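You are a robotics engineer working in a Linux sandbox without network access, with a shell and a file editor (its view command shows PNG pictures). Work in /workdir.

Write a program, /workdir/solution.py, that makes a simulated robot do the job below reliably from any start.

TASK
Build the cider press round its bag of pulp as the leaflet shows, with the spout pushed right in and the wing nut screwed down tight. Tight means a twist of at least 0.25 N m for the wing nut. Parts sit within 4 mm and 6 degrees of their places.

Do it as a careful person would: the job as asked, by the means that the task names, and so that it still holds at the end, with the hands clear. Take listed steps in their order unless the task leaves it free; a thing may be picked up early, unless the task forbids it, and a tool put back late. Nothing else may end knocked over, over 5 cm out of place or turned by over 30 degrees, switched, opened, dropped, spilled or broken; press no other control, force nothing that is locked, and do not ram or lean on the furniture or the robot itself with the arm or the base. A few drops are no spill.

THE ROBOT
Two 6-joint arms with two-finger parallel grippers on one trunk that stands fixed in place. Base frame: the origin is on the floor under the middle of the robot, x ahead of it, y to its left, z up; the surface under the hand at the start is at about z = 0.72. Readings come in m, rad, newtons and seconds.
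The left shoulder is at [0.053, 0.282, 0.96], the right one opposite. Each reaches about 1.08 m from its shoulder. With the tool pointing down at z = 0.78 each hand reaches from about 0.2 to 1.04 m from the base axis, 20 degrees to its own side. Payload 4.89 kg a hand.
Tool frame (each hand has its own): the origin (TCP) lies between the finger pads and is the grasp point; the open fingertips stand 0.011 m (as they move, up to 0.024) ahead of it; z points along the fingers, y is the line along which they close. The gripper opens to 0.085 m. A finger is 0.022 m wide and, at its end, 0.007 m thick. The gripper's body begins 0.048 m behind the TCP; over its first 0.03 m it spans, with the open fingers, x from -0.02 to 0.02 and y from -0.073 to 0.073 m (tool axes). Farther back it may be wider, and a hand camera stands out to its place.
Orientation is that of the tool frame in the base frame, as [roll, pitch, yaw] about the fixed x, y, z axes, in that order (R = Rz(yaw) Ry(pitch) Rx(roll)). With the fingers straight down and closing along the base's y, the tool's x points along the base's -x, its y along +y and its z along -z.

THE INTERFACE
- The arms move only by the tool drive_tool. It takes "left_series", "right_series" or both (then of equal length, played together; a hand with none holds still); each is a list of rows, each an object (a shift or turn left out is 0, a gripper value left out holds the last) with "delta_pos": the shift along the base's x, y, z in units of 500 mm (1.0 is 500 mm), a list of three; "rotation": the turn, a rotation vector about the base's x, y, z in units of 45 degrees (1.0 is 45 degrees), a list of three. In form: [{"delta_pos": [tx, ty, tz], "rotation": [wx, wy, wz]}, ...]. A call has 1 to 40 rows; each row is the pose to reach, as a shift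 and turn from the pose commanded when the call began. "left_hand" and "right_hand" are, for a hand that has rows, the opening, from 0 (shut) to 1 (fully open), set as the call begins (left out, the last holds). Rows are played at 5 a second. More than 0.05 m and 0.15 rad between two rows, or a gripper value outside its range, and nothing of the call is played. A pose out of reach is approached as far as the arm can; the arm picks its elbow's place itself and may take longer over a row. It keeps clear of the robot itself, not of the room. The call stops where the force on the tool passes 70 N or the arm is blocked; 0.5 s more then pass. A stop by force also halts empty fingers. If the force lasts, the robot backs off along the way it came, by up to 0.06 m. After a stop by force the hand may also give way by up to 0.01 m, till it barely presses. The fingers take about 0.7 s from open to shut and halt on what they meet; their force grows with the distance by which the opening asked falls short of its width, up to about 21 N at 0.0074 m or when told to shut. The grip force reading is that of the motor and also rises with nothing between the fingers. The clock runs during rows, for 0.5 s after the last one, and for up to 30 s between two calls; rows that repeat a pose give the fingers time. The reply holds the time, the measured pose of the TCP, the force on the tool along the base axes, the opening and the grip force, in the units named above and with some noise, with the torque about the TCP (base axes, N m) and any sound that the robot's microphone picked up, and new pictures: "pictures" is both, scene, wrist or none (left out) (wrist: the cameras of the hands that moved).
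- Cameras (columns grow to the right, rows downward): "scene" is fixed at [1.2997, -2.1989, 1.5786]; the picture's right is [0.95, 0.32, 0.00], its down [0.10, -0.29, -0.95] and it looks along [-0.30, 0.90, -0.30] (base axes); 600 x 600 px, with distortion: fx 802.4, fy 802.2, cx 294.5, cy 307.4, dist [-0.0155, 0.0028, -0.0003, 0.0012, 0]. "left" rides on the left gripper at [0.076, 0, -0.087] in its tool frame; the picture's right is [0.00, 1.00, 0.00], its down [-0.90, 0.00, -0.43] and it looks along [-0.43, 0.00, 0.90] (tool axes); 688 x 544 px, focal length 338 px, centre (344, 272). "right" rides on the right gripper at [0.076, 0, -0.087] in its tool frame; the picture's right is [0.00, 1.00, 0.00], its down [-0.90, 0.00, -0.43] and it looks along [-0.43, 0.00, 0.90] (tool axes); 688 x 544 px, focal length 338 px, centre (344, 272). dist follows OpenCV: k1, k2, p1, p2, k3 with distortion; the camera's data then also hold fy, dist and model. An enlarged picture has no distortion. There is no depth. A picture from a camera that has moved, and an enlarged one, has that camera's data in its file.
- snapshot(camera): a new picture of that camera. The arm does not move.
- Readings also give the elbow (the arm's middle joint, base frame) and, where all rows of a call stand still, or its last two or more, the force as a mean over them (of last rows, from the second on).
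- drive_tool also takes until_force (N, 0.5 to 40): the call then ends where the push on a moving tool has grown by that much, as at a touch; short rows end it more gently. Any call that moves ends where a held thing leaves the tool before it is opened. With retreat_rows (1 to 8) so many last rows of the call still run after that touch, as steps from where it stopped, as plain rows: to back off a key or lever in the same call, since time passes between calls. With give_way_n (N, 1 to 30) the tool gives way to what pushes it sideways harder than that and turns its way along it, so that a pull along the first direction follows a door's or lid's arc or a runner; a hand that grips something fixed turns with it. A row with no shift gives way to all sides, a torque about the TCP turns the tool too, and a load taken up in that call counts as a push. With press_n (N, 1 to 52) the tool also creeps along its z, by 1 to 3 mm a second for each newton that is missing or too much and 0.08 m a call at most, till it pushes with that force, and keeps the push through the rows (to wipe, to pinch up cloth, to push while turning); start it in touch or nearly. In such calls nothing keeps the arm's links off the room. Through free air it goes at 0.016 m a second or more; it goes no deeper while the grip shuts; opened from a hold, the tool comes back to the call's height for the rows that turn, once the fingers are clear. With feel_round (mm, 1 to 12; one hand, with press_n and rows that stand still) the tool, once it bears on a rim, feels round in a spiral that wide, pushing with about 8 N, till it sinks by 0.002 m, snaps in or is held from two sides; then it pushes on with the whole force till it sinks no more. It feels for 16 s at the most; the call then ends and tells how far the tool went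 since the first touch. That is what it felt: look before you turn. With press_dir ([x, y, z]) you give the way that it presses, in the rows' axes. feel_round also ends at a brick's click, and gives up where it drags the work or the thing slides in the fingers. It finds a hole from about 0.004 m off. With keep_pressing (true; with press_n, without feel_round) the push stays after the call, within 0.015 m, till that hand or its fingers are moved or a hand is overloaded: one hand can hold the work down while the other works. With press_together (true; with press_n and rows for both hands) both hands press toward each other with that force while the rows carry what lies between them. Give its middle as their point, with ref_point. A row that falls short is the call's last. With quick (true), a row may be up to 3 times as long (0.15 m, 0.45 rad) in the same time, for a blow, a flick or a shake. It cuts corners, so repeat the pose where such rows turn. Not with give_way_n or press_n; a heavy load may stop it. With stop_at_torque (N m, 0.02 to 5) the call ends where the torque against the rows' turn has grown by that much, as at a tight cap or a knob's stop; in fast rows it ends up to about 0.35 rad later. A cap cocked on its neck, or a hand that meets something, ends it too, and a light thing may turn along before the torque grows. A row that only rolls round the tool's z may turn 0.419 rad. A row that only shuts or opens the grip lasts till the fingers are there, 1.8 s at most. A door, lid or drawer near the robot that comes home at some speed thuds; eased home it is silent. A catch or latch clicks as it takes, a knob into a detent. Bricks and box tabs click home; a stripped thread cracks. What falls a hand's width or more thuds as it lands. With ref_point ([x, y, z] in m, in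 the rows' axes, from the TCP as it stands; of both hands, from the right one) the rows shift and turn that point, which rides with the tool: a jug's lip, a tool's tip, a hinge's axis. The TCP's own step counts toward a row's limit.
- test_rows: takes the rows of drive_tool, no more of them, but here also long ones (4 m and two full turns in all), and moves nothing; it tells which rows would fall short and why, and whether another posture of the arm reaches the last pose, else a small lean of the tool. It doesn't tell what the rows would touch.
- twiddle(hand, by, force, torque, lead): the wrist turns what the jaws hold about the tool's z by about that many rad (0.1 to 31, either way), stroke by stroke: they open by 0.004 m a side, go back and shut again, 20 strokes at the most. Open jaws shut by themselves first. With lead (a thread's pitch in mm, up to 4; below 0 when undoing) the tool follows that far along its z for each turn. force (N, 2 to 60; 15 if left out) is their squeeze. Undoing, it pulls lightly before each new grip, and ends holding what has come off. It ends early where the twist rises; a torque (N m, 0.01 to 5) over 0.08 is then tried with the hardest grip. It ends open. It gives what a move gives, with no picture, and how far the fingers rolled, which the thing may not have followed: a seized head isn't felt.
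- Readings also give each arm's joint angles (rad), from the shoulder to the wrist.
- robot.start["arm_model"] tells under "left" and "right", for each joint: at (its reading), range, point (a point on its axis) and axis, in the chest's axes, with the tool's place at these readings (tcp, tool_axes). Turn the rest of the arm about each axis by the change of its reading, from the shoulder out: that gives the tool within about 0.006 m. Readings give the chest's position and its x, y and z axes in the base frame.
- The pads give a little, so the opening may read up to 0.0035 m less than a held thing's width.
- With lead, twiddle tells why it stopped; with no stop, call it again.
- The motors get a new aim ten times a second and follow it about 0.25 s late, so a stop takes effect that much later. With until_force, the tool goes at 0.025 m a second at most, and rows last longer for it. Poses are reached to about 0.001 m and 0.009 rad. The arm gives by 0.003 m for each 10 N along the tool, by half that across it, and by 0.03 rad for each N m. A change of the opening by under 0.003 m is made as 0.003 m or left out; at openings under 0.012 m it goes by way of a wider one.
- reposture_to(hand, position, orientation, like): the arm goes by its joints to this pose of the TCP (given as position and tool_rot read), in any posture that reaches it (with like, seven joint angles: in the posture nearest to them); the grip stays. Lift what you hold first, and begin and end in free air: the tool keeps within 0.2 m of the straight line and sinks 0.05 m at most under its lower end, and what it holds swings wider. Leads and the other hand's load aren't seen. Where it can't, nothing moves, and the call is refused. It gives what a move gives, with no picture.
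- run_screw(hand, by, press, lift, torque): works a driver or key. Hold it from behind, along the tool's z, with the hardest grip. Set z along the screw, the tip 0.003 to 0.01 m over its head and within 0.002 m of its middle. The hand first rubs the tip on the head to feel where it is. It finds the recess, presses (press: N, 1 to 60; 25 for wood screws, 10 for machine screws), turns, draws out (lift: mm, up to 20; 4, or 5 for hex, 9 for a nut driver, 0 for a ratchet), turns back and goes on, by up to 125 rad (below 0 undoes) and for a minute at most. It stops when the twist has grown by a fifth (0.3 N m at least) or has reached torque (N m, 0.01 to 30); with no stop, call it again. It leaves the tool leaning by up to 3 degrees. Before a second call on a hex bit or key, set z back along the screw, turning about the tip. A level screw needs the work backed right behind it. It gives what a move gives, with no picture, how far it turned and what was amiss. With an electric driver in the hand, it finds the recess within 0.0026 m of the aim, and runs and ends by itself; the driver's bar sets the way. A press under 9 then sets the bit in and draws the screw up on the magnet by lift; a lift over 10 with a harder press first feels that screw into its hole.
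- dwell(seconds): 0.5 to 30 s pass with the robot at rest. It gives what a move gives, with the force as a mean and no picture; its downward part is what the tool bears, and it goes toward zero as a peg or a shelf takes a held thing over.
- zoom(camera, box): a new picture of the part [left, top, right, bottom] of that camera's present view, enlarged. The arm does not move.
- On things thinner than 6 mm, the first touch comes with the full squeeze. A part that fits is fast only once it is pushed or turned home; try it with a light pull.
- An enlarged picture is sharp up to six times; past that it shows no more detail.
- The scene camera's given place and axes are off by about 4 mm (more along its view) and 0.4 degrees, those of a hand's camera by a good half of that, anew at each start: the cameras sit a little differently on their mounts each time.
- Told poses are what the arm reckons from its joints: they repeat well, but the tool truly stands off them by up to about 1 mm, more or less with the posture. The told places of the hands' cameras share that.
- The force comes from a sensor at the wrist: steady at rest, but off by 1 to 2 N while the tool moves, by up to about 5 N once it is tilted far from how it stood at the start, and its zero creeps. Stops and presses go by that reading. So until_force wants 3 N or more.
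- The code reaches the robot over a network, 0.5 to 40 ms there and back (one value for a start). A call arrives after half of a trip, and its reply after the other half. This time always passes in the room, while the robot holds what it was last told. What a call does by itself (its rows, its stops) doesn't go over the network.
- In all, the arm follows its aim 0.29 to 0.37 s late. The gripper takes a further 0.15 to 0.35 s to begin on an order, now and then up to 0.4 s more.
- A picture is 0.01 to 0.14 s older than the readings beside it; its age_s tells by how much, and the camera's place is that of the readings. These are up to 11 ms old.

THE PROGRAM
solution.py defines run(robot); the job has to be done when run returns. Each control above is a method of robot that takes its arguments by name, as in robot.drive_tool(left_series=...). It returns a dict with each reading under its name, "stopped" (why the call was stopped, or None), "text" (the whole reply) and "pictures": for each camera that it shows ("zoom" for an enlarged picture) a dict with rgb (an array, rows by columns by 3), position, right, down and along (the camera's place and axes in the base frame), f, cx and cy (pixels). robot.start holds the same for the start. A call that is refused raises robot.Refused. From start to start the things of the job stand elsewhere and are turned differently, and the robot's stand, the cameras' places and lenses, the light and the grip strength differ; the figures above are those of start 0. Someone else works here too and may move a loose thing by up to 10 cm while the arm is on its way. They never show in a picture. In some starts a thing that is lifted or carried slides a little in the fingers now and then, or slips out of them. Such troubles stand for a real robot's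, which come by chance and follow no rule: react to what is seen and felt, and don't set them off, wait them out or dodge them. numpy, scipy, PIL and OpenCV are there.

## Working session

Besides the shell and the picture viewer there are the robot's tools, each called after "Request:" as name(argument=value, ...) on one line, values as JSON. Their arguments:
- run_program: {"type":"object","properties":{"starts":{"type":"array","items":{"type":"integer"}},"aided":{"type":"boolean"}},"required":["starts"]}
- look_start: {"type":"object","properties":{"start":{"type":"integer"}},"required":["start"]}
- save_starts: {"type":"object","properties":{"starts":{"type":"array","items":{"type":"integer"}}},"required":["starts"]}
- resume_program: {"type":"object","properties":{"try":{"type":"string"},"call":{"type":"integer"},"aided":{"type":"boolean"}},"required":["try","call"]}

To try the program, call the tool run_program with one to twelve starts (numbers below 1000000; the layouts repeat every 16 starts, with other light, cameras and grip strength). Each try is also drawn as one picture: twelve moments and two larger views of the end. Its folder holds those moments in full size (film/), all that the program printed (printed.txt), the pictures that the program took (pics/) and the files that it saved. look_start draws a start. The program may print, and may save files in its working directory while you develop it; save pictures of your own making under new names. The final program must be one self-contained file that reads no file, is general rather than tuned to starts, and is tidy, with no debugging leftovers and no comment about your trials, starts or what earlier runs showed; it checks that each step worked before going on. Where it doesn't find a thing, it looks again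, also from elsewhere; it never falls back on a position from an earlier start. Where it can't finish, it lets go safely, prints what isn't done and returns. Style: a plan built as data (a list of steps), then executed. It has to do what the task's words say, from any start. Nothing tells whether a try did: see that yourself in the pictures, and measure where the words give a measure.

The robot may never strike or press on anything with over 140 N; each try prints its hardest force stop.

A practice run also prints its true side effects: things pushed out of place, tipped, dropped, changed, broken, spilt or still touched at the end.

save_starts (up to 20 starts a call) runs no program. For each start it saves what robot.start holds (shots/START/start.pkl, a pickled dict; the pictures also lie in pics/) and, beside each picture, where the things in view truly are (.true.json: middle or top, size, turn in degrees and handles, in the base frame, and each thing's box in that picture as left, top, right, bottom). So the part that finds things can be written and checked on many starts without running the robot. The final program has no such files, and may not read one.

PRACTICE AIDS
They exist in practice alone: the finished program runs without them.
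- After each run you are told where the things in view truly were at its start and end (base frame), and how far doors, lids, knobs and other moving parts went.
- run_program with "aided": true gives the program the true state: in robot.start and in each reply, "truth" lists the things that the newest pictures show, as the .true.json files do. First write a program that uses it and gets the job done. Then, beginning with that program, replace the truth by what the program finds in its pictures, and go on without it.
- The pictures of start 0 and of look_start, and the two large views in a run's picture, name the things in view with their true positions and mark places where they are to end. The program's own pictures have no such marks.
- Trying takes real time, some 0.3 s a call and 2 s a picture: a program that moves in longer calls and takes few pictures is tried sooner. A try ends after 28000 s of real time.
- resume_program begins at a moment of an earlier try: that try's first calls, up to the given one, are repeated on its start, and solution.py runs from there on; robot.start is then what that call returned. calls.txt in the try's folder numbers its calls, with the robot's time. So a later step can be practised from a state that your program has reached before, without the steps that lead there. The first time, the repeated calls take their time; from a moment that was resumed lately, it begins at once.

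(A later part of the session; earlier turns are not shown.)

```bash
cd /workdir/runs/013_start0; cat log.txt | cut -c1-200
```

```text
[423] == nut
[423] choice wing nut 1.165 right [0.0, 0.0, 28.0, 0.0, 0.0, 0.0] [691.9, -37.2, 719.6, 0.0, -0.0, 483.2]
[425] close wing nut 0.925 [-1.4, 0.5, 0.0, 0.0, -0.0, 12.9]
[430] fingers wing nut 0.7667 0.7667 [0.4, -0.8, -0.2, -0.0, -4.5, 7.2] [0.8, -0.8, -0.7, 0.5, 3.6, 8.6]
[432] fingers wing nut 0.7917 0.7917 [0.8, -0.4, 0.3, -0.1, -1.4, 3.1] [1.1, -0.4, 0.0, 0.1, 3.9, 4.1]
[433] pan right 0.35 0.1994 [-0.2, 0.1, -0.0, 0.0, 0.0, 0.5]
[436] lower wing nut [-0.0, -0.7, -3.8, 3.7, -1.4, 7.5] [0.6, 0.8, -3.6]
[437] turn 0 0 [0.3, -0.0, 236.9, 4.1, 0.6, 1051.1] [-0.2, 0.8, 2.1] [-0.16, 0.03, 0.05] 0.036 None
[438] turn 0 1 [-0.2, 0.2, 236.7, 3.2, 4.0, 264.1] [-3.6, -0.7, 4.9] [-0.19, 0.08, 0.05] 0.036 None
[439] turn 0 2 [-0.4, 0.6, 236.4, 3.1, 5.0, -524.0] [-3.6, -0.9, 2.4] [-0.1, -0.06, 0.07] 0.036 None
[440] turn 0 3 [-0.3, 0.8, 236.0, -0.9, 1.4, -1307.0] [-3.6, 2.3, 1.8] [-0.08, 0.0, 0.04] 0.036 None
[444] nut 0.8167 [0.8, 0.8, -0.3, 5.8, -13.7, -39.5]
[446] regrip [0.12, 0.65, -0.16] [-0.09, -0.01, 0.04] 0.036
[447] turn 1 0 [0.4, 0.2, 233.5, -0.3, 4.1, 1051.1] [-0.8, 0.1, 4.3] [-0.12, 0.02, 0.07] 0.036 None
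[448] turn 1 1 [0.1, 0.1, 233.3, 1.2, 3.8, 269.1] [-0.6, 0.2, 4.3] [-0.15, 0.02, 0.06] 0.036 None
[449] turn 1 2 [-0.0, 0.1, 232.9, -2.5, 4.4, -518.0] [-3.9, -1.4, 4.9] [-0.11, 0.0, 0.06] 0.036 None
[450] turn 1 3 [-0.2, 0.5, 232.7, -1.1, 8.3, -1303.0] [-3.7, -1.2, 4.8] [-0.12, 0.02, 0.07] 0.036 None
[454] nut 0.825 [0.8, 0.7, 1.8, 4.6, -9.9, -44.2]
[456] regrip [-0.44, 0.62, -0.3] [-0.14, -0.09, 0.04] 0.036
[457] turn 2 0 [0.1, 0.3, 230.4, -0.9, 2.6, 1049.1] [-1.2, -0.2, 6.8] [-0.16, 0.01, 0.08] 0.036 None
[458] turn 2 1 [-0.1, 0.2, 230.1, -0.7, 1.5, 266.1] [-3.2, -1.3, 4.7] [-0.12, 0.07, 0.06] 0.036 None
[459] turn 2 2 [-0.3, 0.4, 229.8, -1.3, 0.9, -518.0] [-3.6, -1.5, 4.8] [-0.11, 0.01, 0.06] 0.036 None
[460] turn 2 3 [-0.4, 0.5, 229.5, -5.2, -0.7, -1302.0] [-3.9, -1.4, 5.0] [-0.12, -0.05, 0.07] 0.036 None
[464] nut 0.8167 [0.5, 0.8, 4.2, 4.4, -9.1, -38.7]
[466] regrip [0.19, 0.53, -0.13] [-0.12, -0.07, 0.04] 0.036
[467] turn 3 0 [0.4, 0.5, 227.6, 1.2, 1.4, 1054.1] [-0.8, 0.5, 4.7] [-0.2, 0.0, 0.07] 0.036 None
[468] turn 3 1 [0.2, 0.2, 227.4, 0.9, 5.7, 265.1] [-0.7, -0.2, 5.1] [-0.07, -0.01, 0.07] 0.036 None
[469] turn 3 2 [-0.3, 0.3, 227.1, 2.3, 14.6, -516.0] [-3.3, -0.7, 4.9] [-0.04, -0.02, 0.1] 0.036 None
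[470] turn 3 3 [-0.5, 0.5, 226.8, 0.4, 13.9, -1300.0] [-4.6, -0.7, 4.9] [-0.13, -0.02, 0.07] 0.036 None
[474] nut 0.7667 [0.7, 0.9, 5.7, 1.9, -8.0, -18.2]
[476] regrip [0.26, 0.51, -0.28] [-0.1, 0.04, 0.02] 0.036
[477] turn 4 0 [0.9, 0.9, 225.6, 0.5, -3.9, 1053.1] [-0.6, 0.0, 4.1] [-0.11, -0.04, 0.07] 0.036 None
[478] turn 4 1 [0.7, 0.4, 225.5, -0.7, -5.6, 267.1] [-0.7, 0.1, 4.3] [-0.14, 0.0, 0.06] 0.036 None
[479] turn 4 2 [0.3, 0.1, 225.1, 0.0, -6.7, -520.0] [0.1, -2.5, 4.8] [-0.25, 0.0, 0.07] 0.036 None
[480] turn 4 3 [0.1, 0.1, 224.7, -0.4, -7.1, -1300.0] [-3.7, -1.2, 4.9] [-0.12, -0.02, 0.07] 0.036 None
[484] nut 0.7583 [0.6, 0.5, 6.8, -2.6, -6.7, -13.7]
[486] regrip [0.62, 1.05, 0.04] [-0.12, -0.07, 0.04] 0.036
[487] turn 5 0 [0.6, 0.6, 223.0, 1.2, -1.0, 1054.1] [0.0, 0.2, 4.7] [-0.11, 0.02, 0.09] 0.036 None
[488] turn 5 1 [0.3, 0.3, 222.4, 0.0, 3.6, 264.1] [0.0, 0.1, 4.4] [-0.14, 0.01, 0.06] 0.036 None
[489] turn 5 2 [0.1, 0.1, 222.1, -2.5, 4.4, -522.0] [0.0, -2.9, 4.9] [-0.11, -0.04, 0.06] 0.036 None
[490] turn 5 3 [-0.1, 0.4, 221.8, -2.0, 3.6, -1303.0] [-1.0, 0.1, 4.7] [-0.09, -0.11, 0.08] 0.036 None
[494] nut 0.775 [0.8, 0.7, 8.9, -2.0, -8.7, -8.8]
[496] regrip [-0.02, 0.67, -0.23] [-0.12, -0.09, -0.02] 0.036
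[497] turn 6 0 [0.6, 0.6, 220.0, -0.6, -2.1, 1051.1] [-1.0, 0.3, 4.8] [-0.17, 0.02, 0.08] 0.036 None
[498] turn 6 1 [0.5, 0.3, 219.8, -1.3, -1.6, 266.1] [-0.6, -2.8, 4.9] [-0.11, -0.03, 0.06] 0.036 None
[499] turn 6 2 [0.1, 0.2, 219.6, -1.8, -1.0, -520.0] [-0.8, -2.9, 4.9] [-0.14, -0.04, 0.08] 0.036 None
[500] turn 6 3 [-0.2, 0.3, 219.3, 2.1, 1.9, -1303.0] [-1.1, 0.1, 4.8] [-0.16, -0.01, 0.06] 0.036 None
[504] nut 0.1667 [-4.1, -0.5, -9.7, -28.2, -93.0, -1245.6]
[506] regrip [-0.36, 0.62, 3.19] [-0.12, -0.02, -0.01] 0.0347
[507] turn 7 0 [0.7, 0.5, 219.1, -1.6, 2.1, 1055.1] [-0.8, 0.1, 4.0] [-0.12, -0.04, 0.06] 0.0347 None
[508] turn 7 1 [0.7, 0.3, 219.0, -1.3, -1.6, 267.1] [-0.2, -2.9, 4.4] [-0.19, -0.03, 0.06] 0.0347 None
[509] turn 7 2 [0.2, 0.1, 219.1, -3.3, 1.4, -518.0] [-0.7, -3.3, 4.3] [-0.04, -0.19, 0.07] 0.0347 None
[510] turn 7 3 [-0.1, 0.3, 219.0, -2.2, -0.3, -1300.0] [-1.5, -0.2, 4.1] [-0.08, -0.25, 0.12] 0.0347 None
[514] nut 0.15 [1.8, 0.9, -0.5, 27.2, -3.9, -870.2]
[516] regrip [-0.85, 0.22, 5.18] [-0.18, 0.09, 0.02] 0.0347
[517] turn 8 0 [0.7, 0.5, 219.2, 0.3, 0.9, 1054.1] [-1.6, 0.3, 6.5] [-0.15, 0.01, 0.03] 0.0347 None
[518] turn 8 1 [0.6, 0.3, 219.3, -1.6, 0.3, 271.1] [-0.4, -3.1, 4.5] [-0.18, -0.04, 0.05] 0.0347 None
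[519] turn 8 2 [0.3, 0.1, 219.2, 0.3, -1.6, -515.0] [-0.7, -3.0, 5.3] [-0.15, 0.02, 0.12] 0.0347 None
[520] turn 8 3 [0.0, 0.2, 219.2, -1.4, -4.9, -1300.0] [-1.0, -3.1, 7.1] [-0.15, 0.01, 0.14] 0.0347 None
[524] nut 0.1917 [11.0, -2.3, 10.3, -23.5, -276.4, -1045.1]
[526] regrip [-0.9, 0.14, 5.17] [-0.17, 0.04, -0.05] 0.0347
[527] turn 9 0 [0.6, 1.0, 219.1, 1.2, -1.0, 1054.1] [0.1, -2.8, 6.4] [-0.15, 0.11, 0.1] 0.0347 None
[528] turn 9 1 [0.7, 0.6, 219.2, -1.7, 1.3, 267.1] [0.0, -3.3, 5.0] [-0.07, -0.05, 0.07] 0.0347 None
[529] turn 9 2 [0.5, 0.3, 219.1, 1.8, 0.1, -516.0] [-0.3, -2.3, 4.2] [-0.4, -0.06, 0.11] 0.0347 None
[530] turn 9 3 [-0.1, -0.1, 219.3, 2.9, 2.6, -1302.0] [-0.6, -2.6, 4.7] [-0.2, -0.03, 0.09] 0.0347 None
[534] nut 0.15 [-3.1, -0.3, -8.5, -30.7, -130.0, -1220.6]
[536] regrip [-0.48, 0.32, 3.31] [-0.16, -0.01, -0.01] 0.0347
[537] turn 10 0 [0.8, 0.8, 219.1, 0.3, -1.6, 1053.1] [-0.7, -3.3, 7.0] [-0.14, 0.01, 0.1] 0.0347 None
[538] turn 10 1 [0.9, 0.4, 219.1, -0.1, -1.5, 267.1] [0.1, -2.9, 4.3] [-0.14, 0.0, 0.09] 0.0347 None
[539] turn 10 2 [0.6, 0.1, 219.1, -1.4, -3.2, -515.0] [-0.3, -3.2, 4.6] [-0.05, -0.05, 0.07] 0.0347 None
[540] turn 10 3 [0.0, 0.2, 219.2, -4.9, -7.7, -1301.0] [-0.6, -2.7, 4.5] [-0.15, -0.01, 0.1] 0.0347 None
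[544] nut 0.1583 [-3.6, 1.6, -8.6, 32.8, -56.2, -1279.0]
[546] regrip [0.5, 0.34, 4.11] [-0.21, 0.02, 0.01] 0.0347
[547] turn 11 0 [0.8, 0.8, 219.3, 1.4, -0.9, 1058.1] [1.8, 0.7, 7.5] [-0.16, 0.14, 0.09] 0.0347 None
[548] turn 11 1 [0.9, 0.3, 219.3, -0.3, -1.5, 267.1] [3.0, -1.4, 3.6] [-0.17, -0.02, 0.1] 0.0347 None
[549] turn 11 2 [0.5, -0.1, 219.1, -0.8, -1.3, -516.0] [-1.4, -3.5, 5.0] [-0.14, -0.14, 0.13] 0.0347 None
[550] turn 11 3 [0.1, -0.1, 219.0, -0.8, -4.1, -1305.0] [-0.9, -2.5, 6.7] [-0.25, 0.01, 0.08] 0.0347 None
[554] nut 0.1667 [0.5, -1.0, -2.8, -30.0, -145.5, -1185.6]
[556] regrip [0.92, 0.88, 4.6] [-0.17, 0.01, 0.02] 0.0347
[557] turn 12 0 [0.7, 1.0, 219.2, 0.3, -1.6, 1056.1] [2.4, -2.0, 4.3] [-0.08, -0.01, 0.11] 0.0347 None
[558] turn 12 1 [0.6, 0.5, 219.2, -1.3, -1.6, 269.1] [2.1, -1.8, 6.1] [-0.17, 0.0, 0.12] 0.0347 None
[559] turn 12 2 [0.2, 0.3, 219.2, -3.3, 1.4, -517.0] [-0.9, -3.2, 4.5] [-0.06, -0.18, 0.1] 0.0347 None
[560] turn 12 3 [-0.2, 0.4, 219.2, -3.5, -2.0, -1300.0] [-1.3, -3.6, 6.3] [-0.03, -0.24, 0.09] 0.0347 None
[564] nut 0.1083 [14.4, -2.6, 14.7, -81.1, -305.3, -709.0]
[566] regrip [0.71, 0.91, 4.26] [-0.18, -0.07, 0.01] 0.0347
[567] turn 13 0 [0.7, 0.7, 219.1, -0.7, 0.2, 1049.1] [2.9, -1.7, 5.5] [-0.15, 0.1, 0.1] 0.0347 None
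[568] turn 13 1 [0.8, 0.4, 219.1, -0.7, 1.5, 268.1] [2.3, -1.6, 3.1] [-0.18, -0.2, 0.09] 0.0347 None
[569] turn 13 2 [0.5, 0.1, 219.1, 1.1, 1.3, -515.0] [-1.2, -2.8, 4.0] [-0.11, -0.25, 0.09] 0.0347 None
[570] turn 13 3 [-0.0, 0.3, 219.2, 0.4, 3.2, -1303.0] [-1.8, -3.6, 6.6] [-0.05, -0.28, 0.1] 0.0347 None
[574] nut 0.1333 [5.9, 0.2, 4.6, 40.3, -16.5, -860.2]
[576] regrip [1.05, -0.84, 4.02] [-0.18, 0.01, 0.01] 0.0347
[577] turn 14 0 [0.8, 0.4, 219.2, -1.6, -0.3, 1054.1] [1.9, -2.3, 6.2] [-0.13, 0.03, 0.11] 0.0347 None
[578] turn 14 1 [0.8, 0.1, 219.2, -0.7, -5.6, 267.1] [2.6, -1.9, 3.5] [-0.11, 0.01, 0.08] 0.0347 None
[579] turn 14 2 [0.3, -0.0, 219.2, -2.1, -6.2, -516.0] [-0.5, -2.9, 3.7] [-0.16, -0.02, 0.09] 0.0347 None
[580] turn 14 3 [0.1, 0.1, 219.3, -6.6, -11.8, -1303.0] [-0.4, -3.0, 4.0] [-0.09, 0.03, 0.1] 0.0347 None
[584] nut 0.1667 [-4.9, -0.0, -10.5, -21.3, -83.1, -1248.4]
[586] regrip [1.26, 1.13, 2.75] [-0.17, 0.05, 0.04] 0.0347
[587] turn 15 0 [0.7, 1.2, 219.1, 1.2, -1.0, 1055.1] [2.5, -2.1, 6.3] [-0.13, 0.05, 0.09] 0.0347 None
[588] turn 15 1 [0.8, 0.3, 219.4, 0.9, -1.3, 269.1] [2.3, -1.9, 5.7] [-0.08, -0.01, 0.1] 0.0347 None
[589] turn 15 2 [0.5, -0.0, 219.4, 0.8, 0.4, -516.0] [1.9, -5.0, 6.2] [-0.27, -0.22, 0.08] 0.0347 None
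[590] turn 15 3 [-0.2, -0.2, 219.4, 0.1, 0.7, -1303.0] [0.0, -5.2, 4.5] [-0.35, -0.06, 0.08] 0.0347 None
[594] nut 0.1667 [8.6, -4.2, 8.0, -96.6, -267.6, -1051.7]
[596] regrip [1.23, 1.31, 2.99] [-0.21, 0.05, 0.01] 0.0347
[597] rest [1.86, 1.8, 3.59] [-0.22, -0.01, 0.02]
[598] more [0.5, 1.4, 219.3, -3.0, -2.8, 1808.1] [1.9, 1.8, 3.37] [-0.22, 0.06, 0.06] 0.0347 None
[599] more [0.5, 1.4, 219.3, -1.6, -0.9, 1776.1] [1.11, 1.34, 3.22] [-0.06, -0.25, 0.07] 0.0347 None
[600] more [0.5, 1.5, 219.3, -2.1, -3.4, 1751.1] [1.85, 1.71, 3.52] [-0.17, 0.0, 0.08] 0.0347 None
[601] more [0.5, 1.4, 219.3, -3.1, -2.6, 1718.1] [1.9, 1.81, 3.24] [-0.2, -0.01, 0.07] 0.0347 None
[602] more [0.5, 1.4, 219.3, -3.1, -2.5, 1685.1] [1.92, 1.68, 3.36] [-0.19, 0.01, 0.04] 0.0347 None
[603] more [0.6, 1.4, 219.2, -3.1, -2.5, 1660.1] [1.32, 1.59, 2.88] [-0.17, -0.22, 0.06] 0.0347 None
[604] more [0.6, 1.4, 219.2, -1.6, -0.8, 1627.1] [1.19, 1.36, 3.07] [-0.08, -0.16, 0.05] 0.0347 None
[605] more [0.6, 1.4, 219.2, -3.1, -2.4, 1601.1] [1.88, 1.82, 3.48] [-0.16, 0.01, 0.06] 0.0347 None
[608] == take the hands clear
```

```bash
cd /workdir && wc -l src/*.py dev/*.py && cat src/10_geometry.py src/20_shapes.py
```

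```text
    89 src/10_geometry.py
   132 src/20_shapes.py
   182 src/30_vision.py
   202 src/40_hand.py
   117 src/45_kinds.py
   189 src/50_bench.py
   176 src/60_handling.py
   176 src/70_job.py
    43 dev/base0.py
    10 dev/build.py
    29 dev/devtop.py
    30 dev/e1.py
    23 dev/e2.py
    20 dev/e3.py
    28 dev/e4.py
    27 dev/e5.py
    11 dev/ed.py
    11 dev/k1.py
    14 dev/lay.py
    96 dev/meas.py
     8 dev/mont.py
     9 dev/o1.py
    35 dev/o2.py
    33 dev/off.py
    14 dev/r1.py
    38 dev/r2.py
     6 dev/resume.py
     9 dev/show.py
    10 dev/t1.py
    29 dev/t2.py
    39 dev/t3.py
    11 dev/t4.py
    37 dev/t5.py
    18 dev/v1.py
    11 dev/v1b.py
    28 dev/v2.py
    40 dev/x1.py
  1980 total
"""Build the cider press round its bag of pulp, in the order of the leaflet.

Parts are found by fitting their outlines to pictures from the hand cameras. Each part is measured
again in the fingers, set in place under a force guard and checked before the next step begins.
Poses are 4 x 4 matrices and lengths are in metres. A part's frame has its origin under its middle.
"""
from collections import namedtuple
from dataclasses import dataclass
from itertools import product
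from typing import Optional, Sequence

import cv2
import numpy as np
from numpy.linalg import inv, norm
from scipy.optimize import least_squares, linear_sum_assignment
from scipy.spatial.distance import cdist
from scipy.spatial.transform import Rotation


class Setback(Exception):
    """A step went wrong in a way that another attempt may put right."""


# ---------------------------------------------------------------------------------------------
# Poses
# ---------------------------------------------------------------------------------------------

def pose_of(rotation, position):
    pose = np.eye(4)
    pose[:3, :3], pose[:3, 3] = rotation, position
    return pose


def shift(x=0.0, y=0.0, z=0.0):
    return pose_of(np.eye(3), (x, y, z))


def turn(x=0.0, y=0.0, z=0.0):
    return twist([0, 0, 0, x, y, z])


def twist(step):
    """The pose, or poses, of a shift and a rotation vector given as six numbers."""
    step = np.asarray(step, float)
    poses = np.zeros(step.shape[:-1] + (4, 4))
    poses[..., :3, :3] = Rotation.from_rotvec(step[..., 3:]).as_matrix()
    poses[..., :3, 3], poses[..., 3, 3] = step[..., :3], 1
    return poses


def difference(target, origin):
    """The shift and the rotation vector, along the base axes, that lead from origin to target."""
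    rotation = Rotation.from_matrix(target[:3, :3] @ origin[:3, :3].T)
    return np.concatenate([target[:3, 3] - origin[:3, 3], rotation.as_rotvec()])


def displaced(origin, step):
    return pose_of(twist(step)[:3, :3] @ origin[:3, :3], origin[:3, 3] + step[:3])


def apply(pose, points):
    return points @ np.swapaxes(pose[..., :3, :3], -1, -2) + pose[..., None, :3, 3]


def heading(pose):
    return np.arctan2(pose[1, 0], pose[0, 0])


def lean(pose):
    return np.arccos(np.clip(pose[2, 2], -1, 1))


def wrapped(angle):
    return (angle + np.pi) % (2 * np.pi) - np.pi


def grid(*axes):
    """All combinations of the given values, one to a row."""
    return np.stack(np.meshgrid(*axes, indexing='ij'), -1).reshape(-1, len(axes))


def span(half, step):
    count = int(round(half / step))
    return np.arange(-count, count + 1) * step


DOWN = np.diag([-1.0, 1.0, -1.0, 1.0])


# ---------------------------------------------------------------------------------------------
# The parts
# ---------------------------------------------------------------------------------------------

NOMINAL_TABLE = 0.72
RIM_RADIUS, RIM_HEIGHT = 0.115, 0.070
SPINDLE_HEIGHT, BAG_HEIGHT = 0.241, 0.150
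POCKET_COUNT, POCKET_RADIUS, POCKET_FLOOR = 14, 0.075, 0.050
SOCKET_MOUTH, SOCKET_DEPTH = 0.141, 0.0263
STAVE_THICKNESS, STAVE_WIDTH, STAVE_LENGTH = 0.010, 0.027, 0.128
SPOUT_LENGTH, SPOUT_WIDTH, SPOUT_HEIGHT = 0.066, 0.024, 0.0138
SPOUT_FLOOR = 0.0514
HOOP_HEIGHT, TAB_RADIUS, TAB_TOP = 0.019, 0.0815, 0.043
RACK_HEIGHT, RACK_FLOOR = 0.0275, 0.006
RACK_SLOTS = ([(0.028, y) for y in (-0.087, -0.029, 0.029, 0.087)]
              + [(-0.028, y) for y in (-0.058, 0.0, 0.058)])

# Hue from, hue to (degrees), least and most saturation, with the table taken as grey.
GREEN = (115, 195, 0.08, 1.0)
RED = (-25, 10, 0.30, 1.0)
COPPER = (4, 52, 0.22, 1.0)
BROWN = (10, 35, 0.20, 1.0)
WOOD = (20, 66, 0.10, 1.0)
BRASS = (36, 100, 0.10, 1.0)
STEEL = (-60, 300, 0.0, 0.22)

# An outline has a row for each point on an edge: its place, the direction onto the face that the
# edge bounds, the edge's own direction, and 1 where that face is the brighter side (0: either).
# Faces are points that have the part's colour, and points around a loose part do not.
Shape = namedtuple('Shape', 'outline faces colour around', defaults=[None])


def circle(radius, height, count, hole=False, start=0.0, end=2 * np.pi):
    angles = np.linspace(start, end, count, endpoint=False)
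    out = np.c_[np.cos(angles), np.sin(angles), np.zeros(count)]
    return np.c_[out * radius + (0, 0, height), out if hole else -out, np.cross(out, (0, 0, 1)),
                 np.full(count, float(hole))]


def line(start, end, count, bright=0, facing=(0, 0, 1)):
    """An edge with its face on the left, as seen from the side that the face looks to."""
    start, end = np.array(start, float), np.array(end, float)
    along = (end - start) / norm(end - start)
    points = start + np.linspace(0.12, 0.88, count)[:, None] * (end - start)
    return np.c_[points, np.tile([*np.cross(facing, along), *along, bright], (count, 1))]


def rectangle(size_x, size_y, height, counts, hole=False, bright=0):
    corners = [(x * size_x / 2, y * size_y / 2, height) for x, y in ((-1, -1), (1, -1), (1, 1), (-1, 1))]
    sides = [(corners[k], corners[(k + 1) % 4]) for k in range(4)]
    return np.vstack([line(*(side[::-1] if hole else side), counts[k % 2], bright or hole)
                      for k, side in enumerate(sides)])


def placed(pose, outline):
    rotation = pose[:3, :3].T
    return np.c_[apply(pose, outline[:, :3]), outline[:, 3:6] @ rotation, outline[:, 6:9] @ rotation,
                 outline[:, 9]]


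def with_opposite(outline):
    return np.vstack([outline, placed(turn(z=np.pi), outline)])


def with_mirrored(outline):
    return np.vstack([outline, outline * (1, -1, 1, 1, -1, 1, 1, -1, 1, 1)])


def dots(radius, height, count=8):
    return circle(radius, height, count)[:, :3]


def pocket(number):
    """Where a stave stands in the pan; pockets count anticlockwise from the socket."""
    return turn(z=(number + 0.5) * 2 * np.pi / POCKET_COUNT) @ shift(POCKET_RADIUS, 0, POCKET_FLOOR)


def ring_shape(radius, hole, height, colour):
    return Shape(np.vstack([circle(radius, height, 48), circle(hole, height, 32, hole=True)]),
                 dots((radius + hole) / 2, height), colour, dots(radius + 0.014, height / 2, 12))


RIM = Shape(np.vstack([circle(0.1149, RIM_HEIGHT, 60, start=0.2, end=6.1), circle(0.1107, RIM_HEIGHT, 60, True)]),
            dots(0.105, RIM_HEIGHT - 0.008, 12), GREEN)
SOCKET = np.vstack([with_mirrored(line((0.116, -0.0175, RIM_HEIGHT), (0.14, -0.0175, RIM_HEIGHT), 10)),
                    line((0.14, -0.0175, RIM_HEIGHT), (0.14, 0.0175, RIM_HEIGHT), 10)])
POCKETS = np.vstack([placed(pocket(k), rectangle(0.013, 0.030, RIM_HEIGHT - POCKET_FLOOR, (3, 4), hole=True))
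                     for k in range(POCKET_COUNT)])
PAN = Shape(np.vstack([RIM.outline, SOCKET, POCKETS]), grid([0.122, 0.134], [-0.011, 0.011], [RIM_HEIGHT]), GREEN)
SPINDLE_TIP = Shape(circle(0.006, SPINDLE_HEIGHT, 40), dots(0.003, SPINDLE_HEIGHT), STEEL)

STAVE_TOP = Shape(np.vstack([rectangle(0.007, 0.024, STAVE_LENGTH, (4, 10)),
                             rectangle(STAVE_THICKNESS, STAVE_WIDTH, STAVE_LENGTH - 0.0015, (4, 10))]),
                  grid([0.0], [-0.008, 0.0, 0.008], [STAVE_LENGTH]), WOOD)
HELD_STAVE = STAVE_TOP._replace(outline=np.vstack([
    STAVE_TOP.outline, line((-0.005, -0.0135, 0.0015), (0.005, -0.0135, 0.0015), 8, facing=(0, -1, 0)),
    line((0.005, -0.0125, 0.0), (0.005, -0.0125, 0.1), 10, facing=(0, -1, 0)),
    line((-0.005, -0.0125, 0.1), (-0.005, -0.0125, 0.0), 10, facing=(0, -1, 0))]))
RACK = Shape(rectangle(0.096, 0.2293, RACK_HEIGHT, (14, 26)),
             grid([-0.041, 0.0, 0.041], [-0.107, -0.04, 0.04, 0.107], [RACK_HEIGHT]), WOOD,
             np.vstack([grid([-0.062, 0.062], [-0.1, 0.1], [0.02]), grid([-0.04, 0.0, 0.04], [-0.128, 0.128], [0.02])]))

SPOUT = Shape(np.vstack([
    with_mirrored(line((-0.017, -0.012, SPOUT_HEIGHT), (0.031, -0.012, SPOUT_HEIGHT), 16)),
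    with_mirrored(line((0.031, -0.0095, SPOUT_HEIGHT), (-0.017, -0.0095, SPOUT_HEIGHT), 12)),
    with_mirrored(line((-0.017, -0.0095, SPOUT_HEIGHT), (-0.017, -0.012, SPOUT_HEIGHT), 3, bright=1)),
    with_mirrored(line((-0.033, -0.012, 0.004), (-0.017, -0.012, SPOUT_HEIGHT), 5)),
    line((-0.033, 0.0095, 0.0027), (-0.033, -0.0095, 0.0027), 8),
    line((0.033, -0.0085, 0.0025), (0.033, 0.0085, 0.0025), 8)]),
    grid([-0.028, -0.01, 0.01, 0.028], [-0.006, 0.006], [0.007]), COPPER,
    np.vstack([grid([-0.025, 0.0, 0.025], [-0.022, 0.022], [0.007]), grid([-0.043, 0.043], [-0.008, 0.008], [0.005])]))

BAND = Shape(np.vstack([circle(0.0859, HOOP_HEIGHT, 80), circle(0.0722, HOOP_HEIGHT, 80, hole=True)]),
             dots(0.079, HOOP_HEIGHT, 12), STEEL)
TABS = Shape(with_opposite(placed(shift(TAB_RADIUS), np.vstack([
    rectangle(0.0033, 0.026, TAB_TOP - 0.0005, (2, 8)),
    with_mirrored(line((0, 0.013, HOOP_HEIGHT), (0, 0.013, TAB_TOP), 10, facing=(1, 0, 0)))]))),
    BAND.faces, STEEL)
HOOP = Shape(np.vstack([BAND.outline, TABS.outline]), BAND.faces, STEEL)

PLATE_HEIGHT, BLOCK_HEIGHT, WASHER_HEIGHT, NUT_HEIGHT = 0.034, 0.026, 0.014, 0.024
PLATE = Shape(np.vstack([circle(0.0667, 0.014, 72), ring_shape(0.0231, 0.0087, PLATE_HEIGHT, WOOD).outline]),
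              dots(0.055, 0.014), WOOD, dots(0.08, 0.006, 12))
BLOCK = ring_shape(0.027, 0.0102, BLOCK_HEIGHT, BROWN)
WASHER = ring_shape(0.021, 0.0099, WASHER_HEIGHT, BRASS)
HUB = ring_shape(0.018, 0.0083, NUT_HEIGHT, RED)
WINGS = Shape(with_opposite(with_mirrored(np.vstack([line((0.018, -0.0035, 0.025), (0.030, -0.0035, 0.0355), 5),
                                                     line((0.030, -0.0035, 0.0355), (0.043, -0.0035, 0.034), 5)]))),
              grid([-0.04, -0.032, -0.024, 0.024, 0.032, 0.04], [0.0], [0.03]), RED)
NUT = Shape(np.vstack([HUB.outline, WINGS.outline]), WINGS.faces, RED)
```

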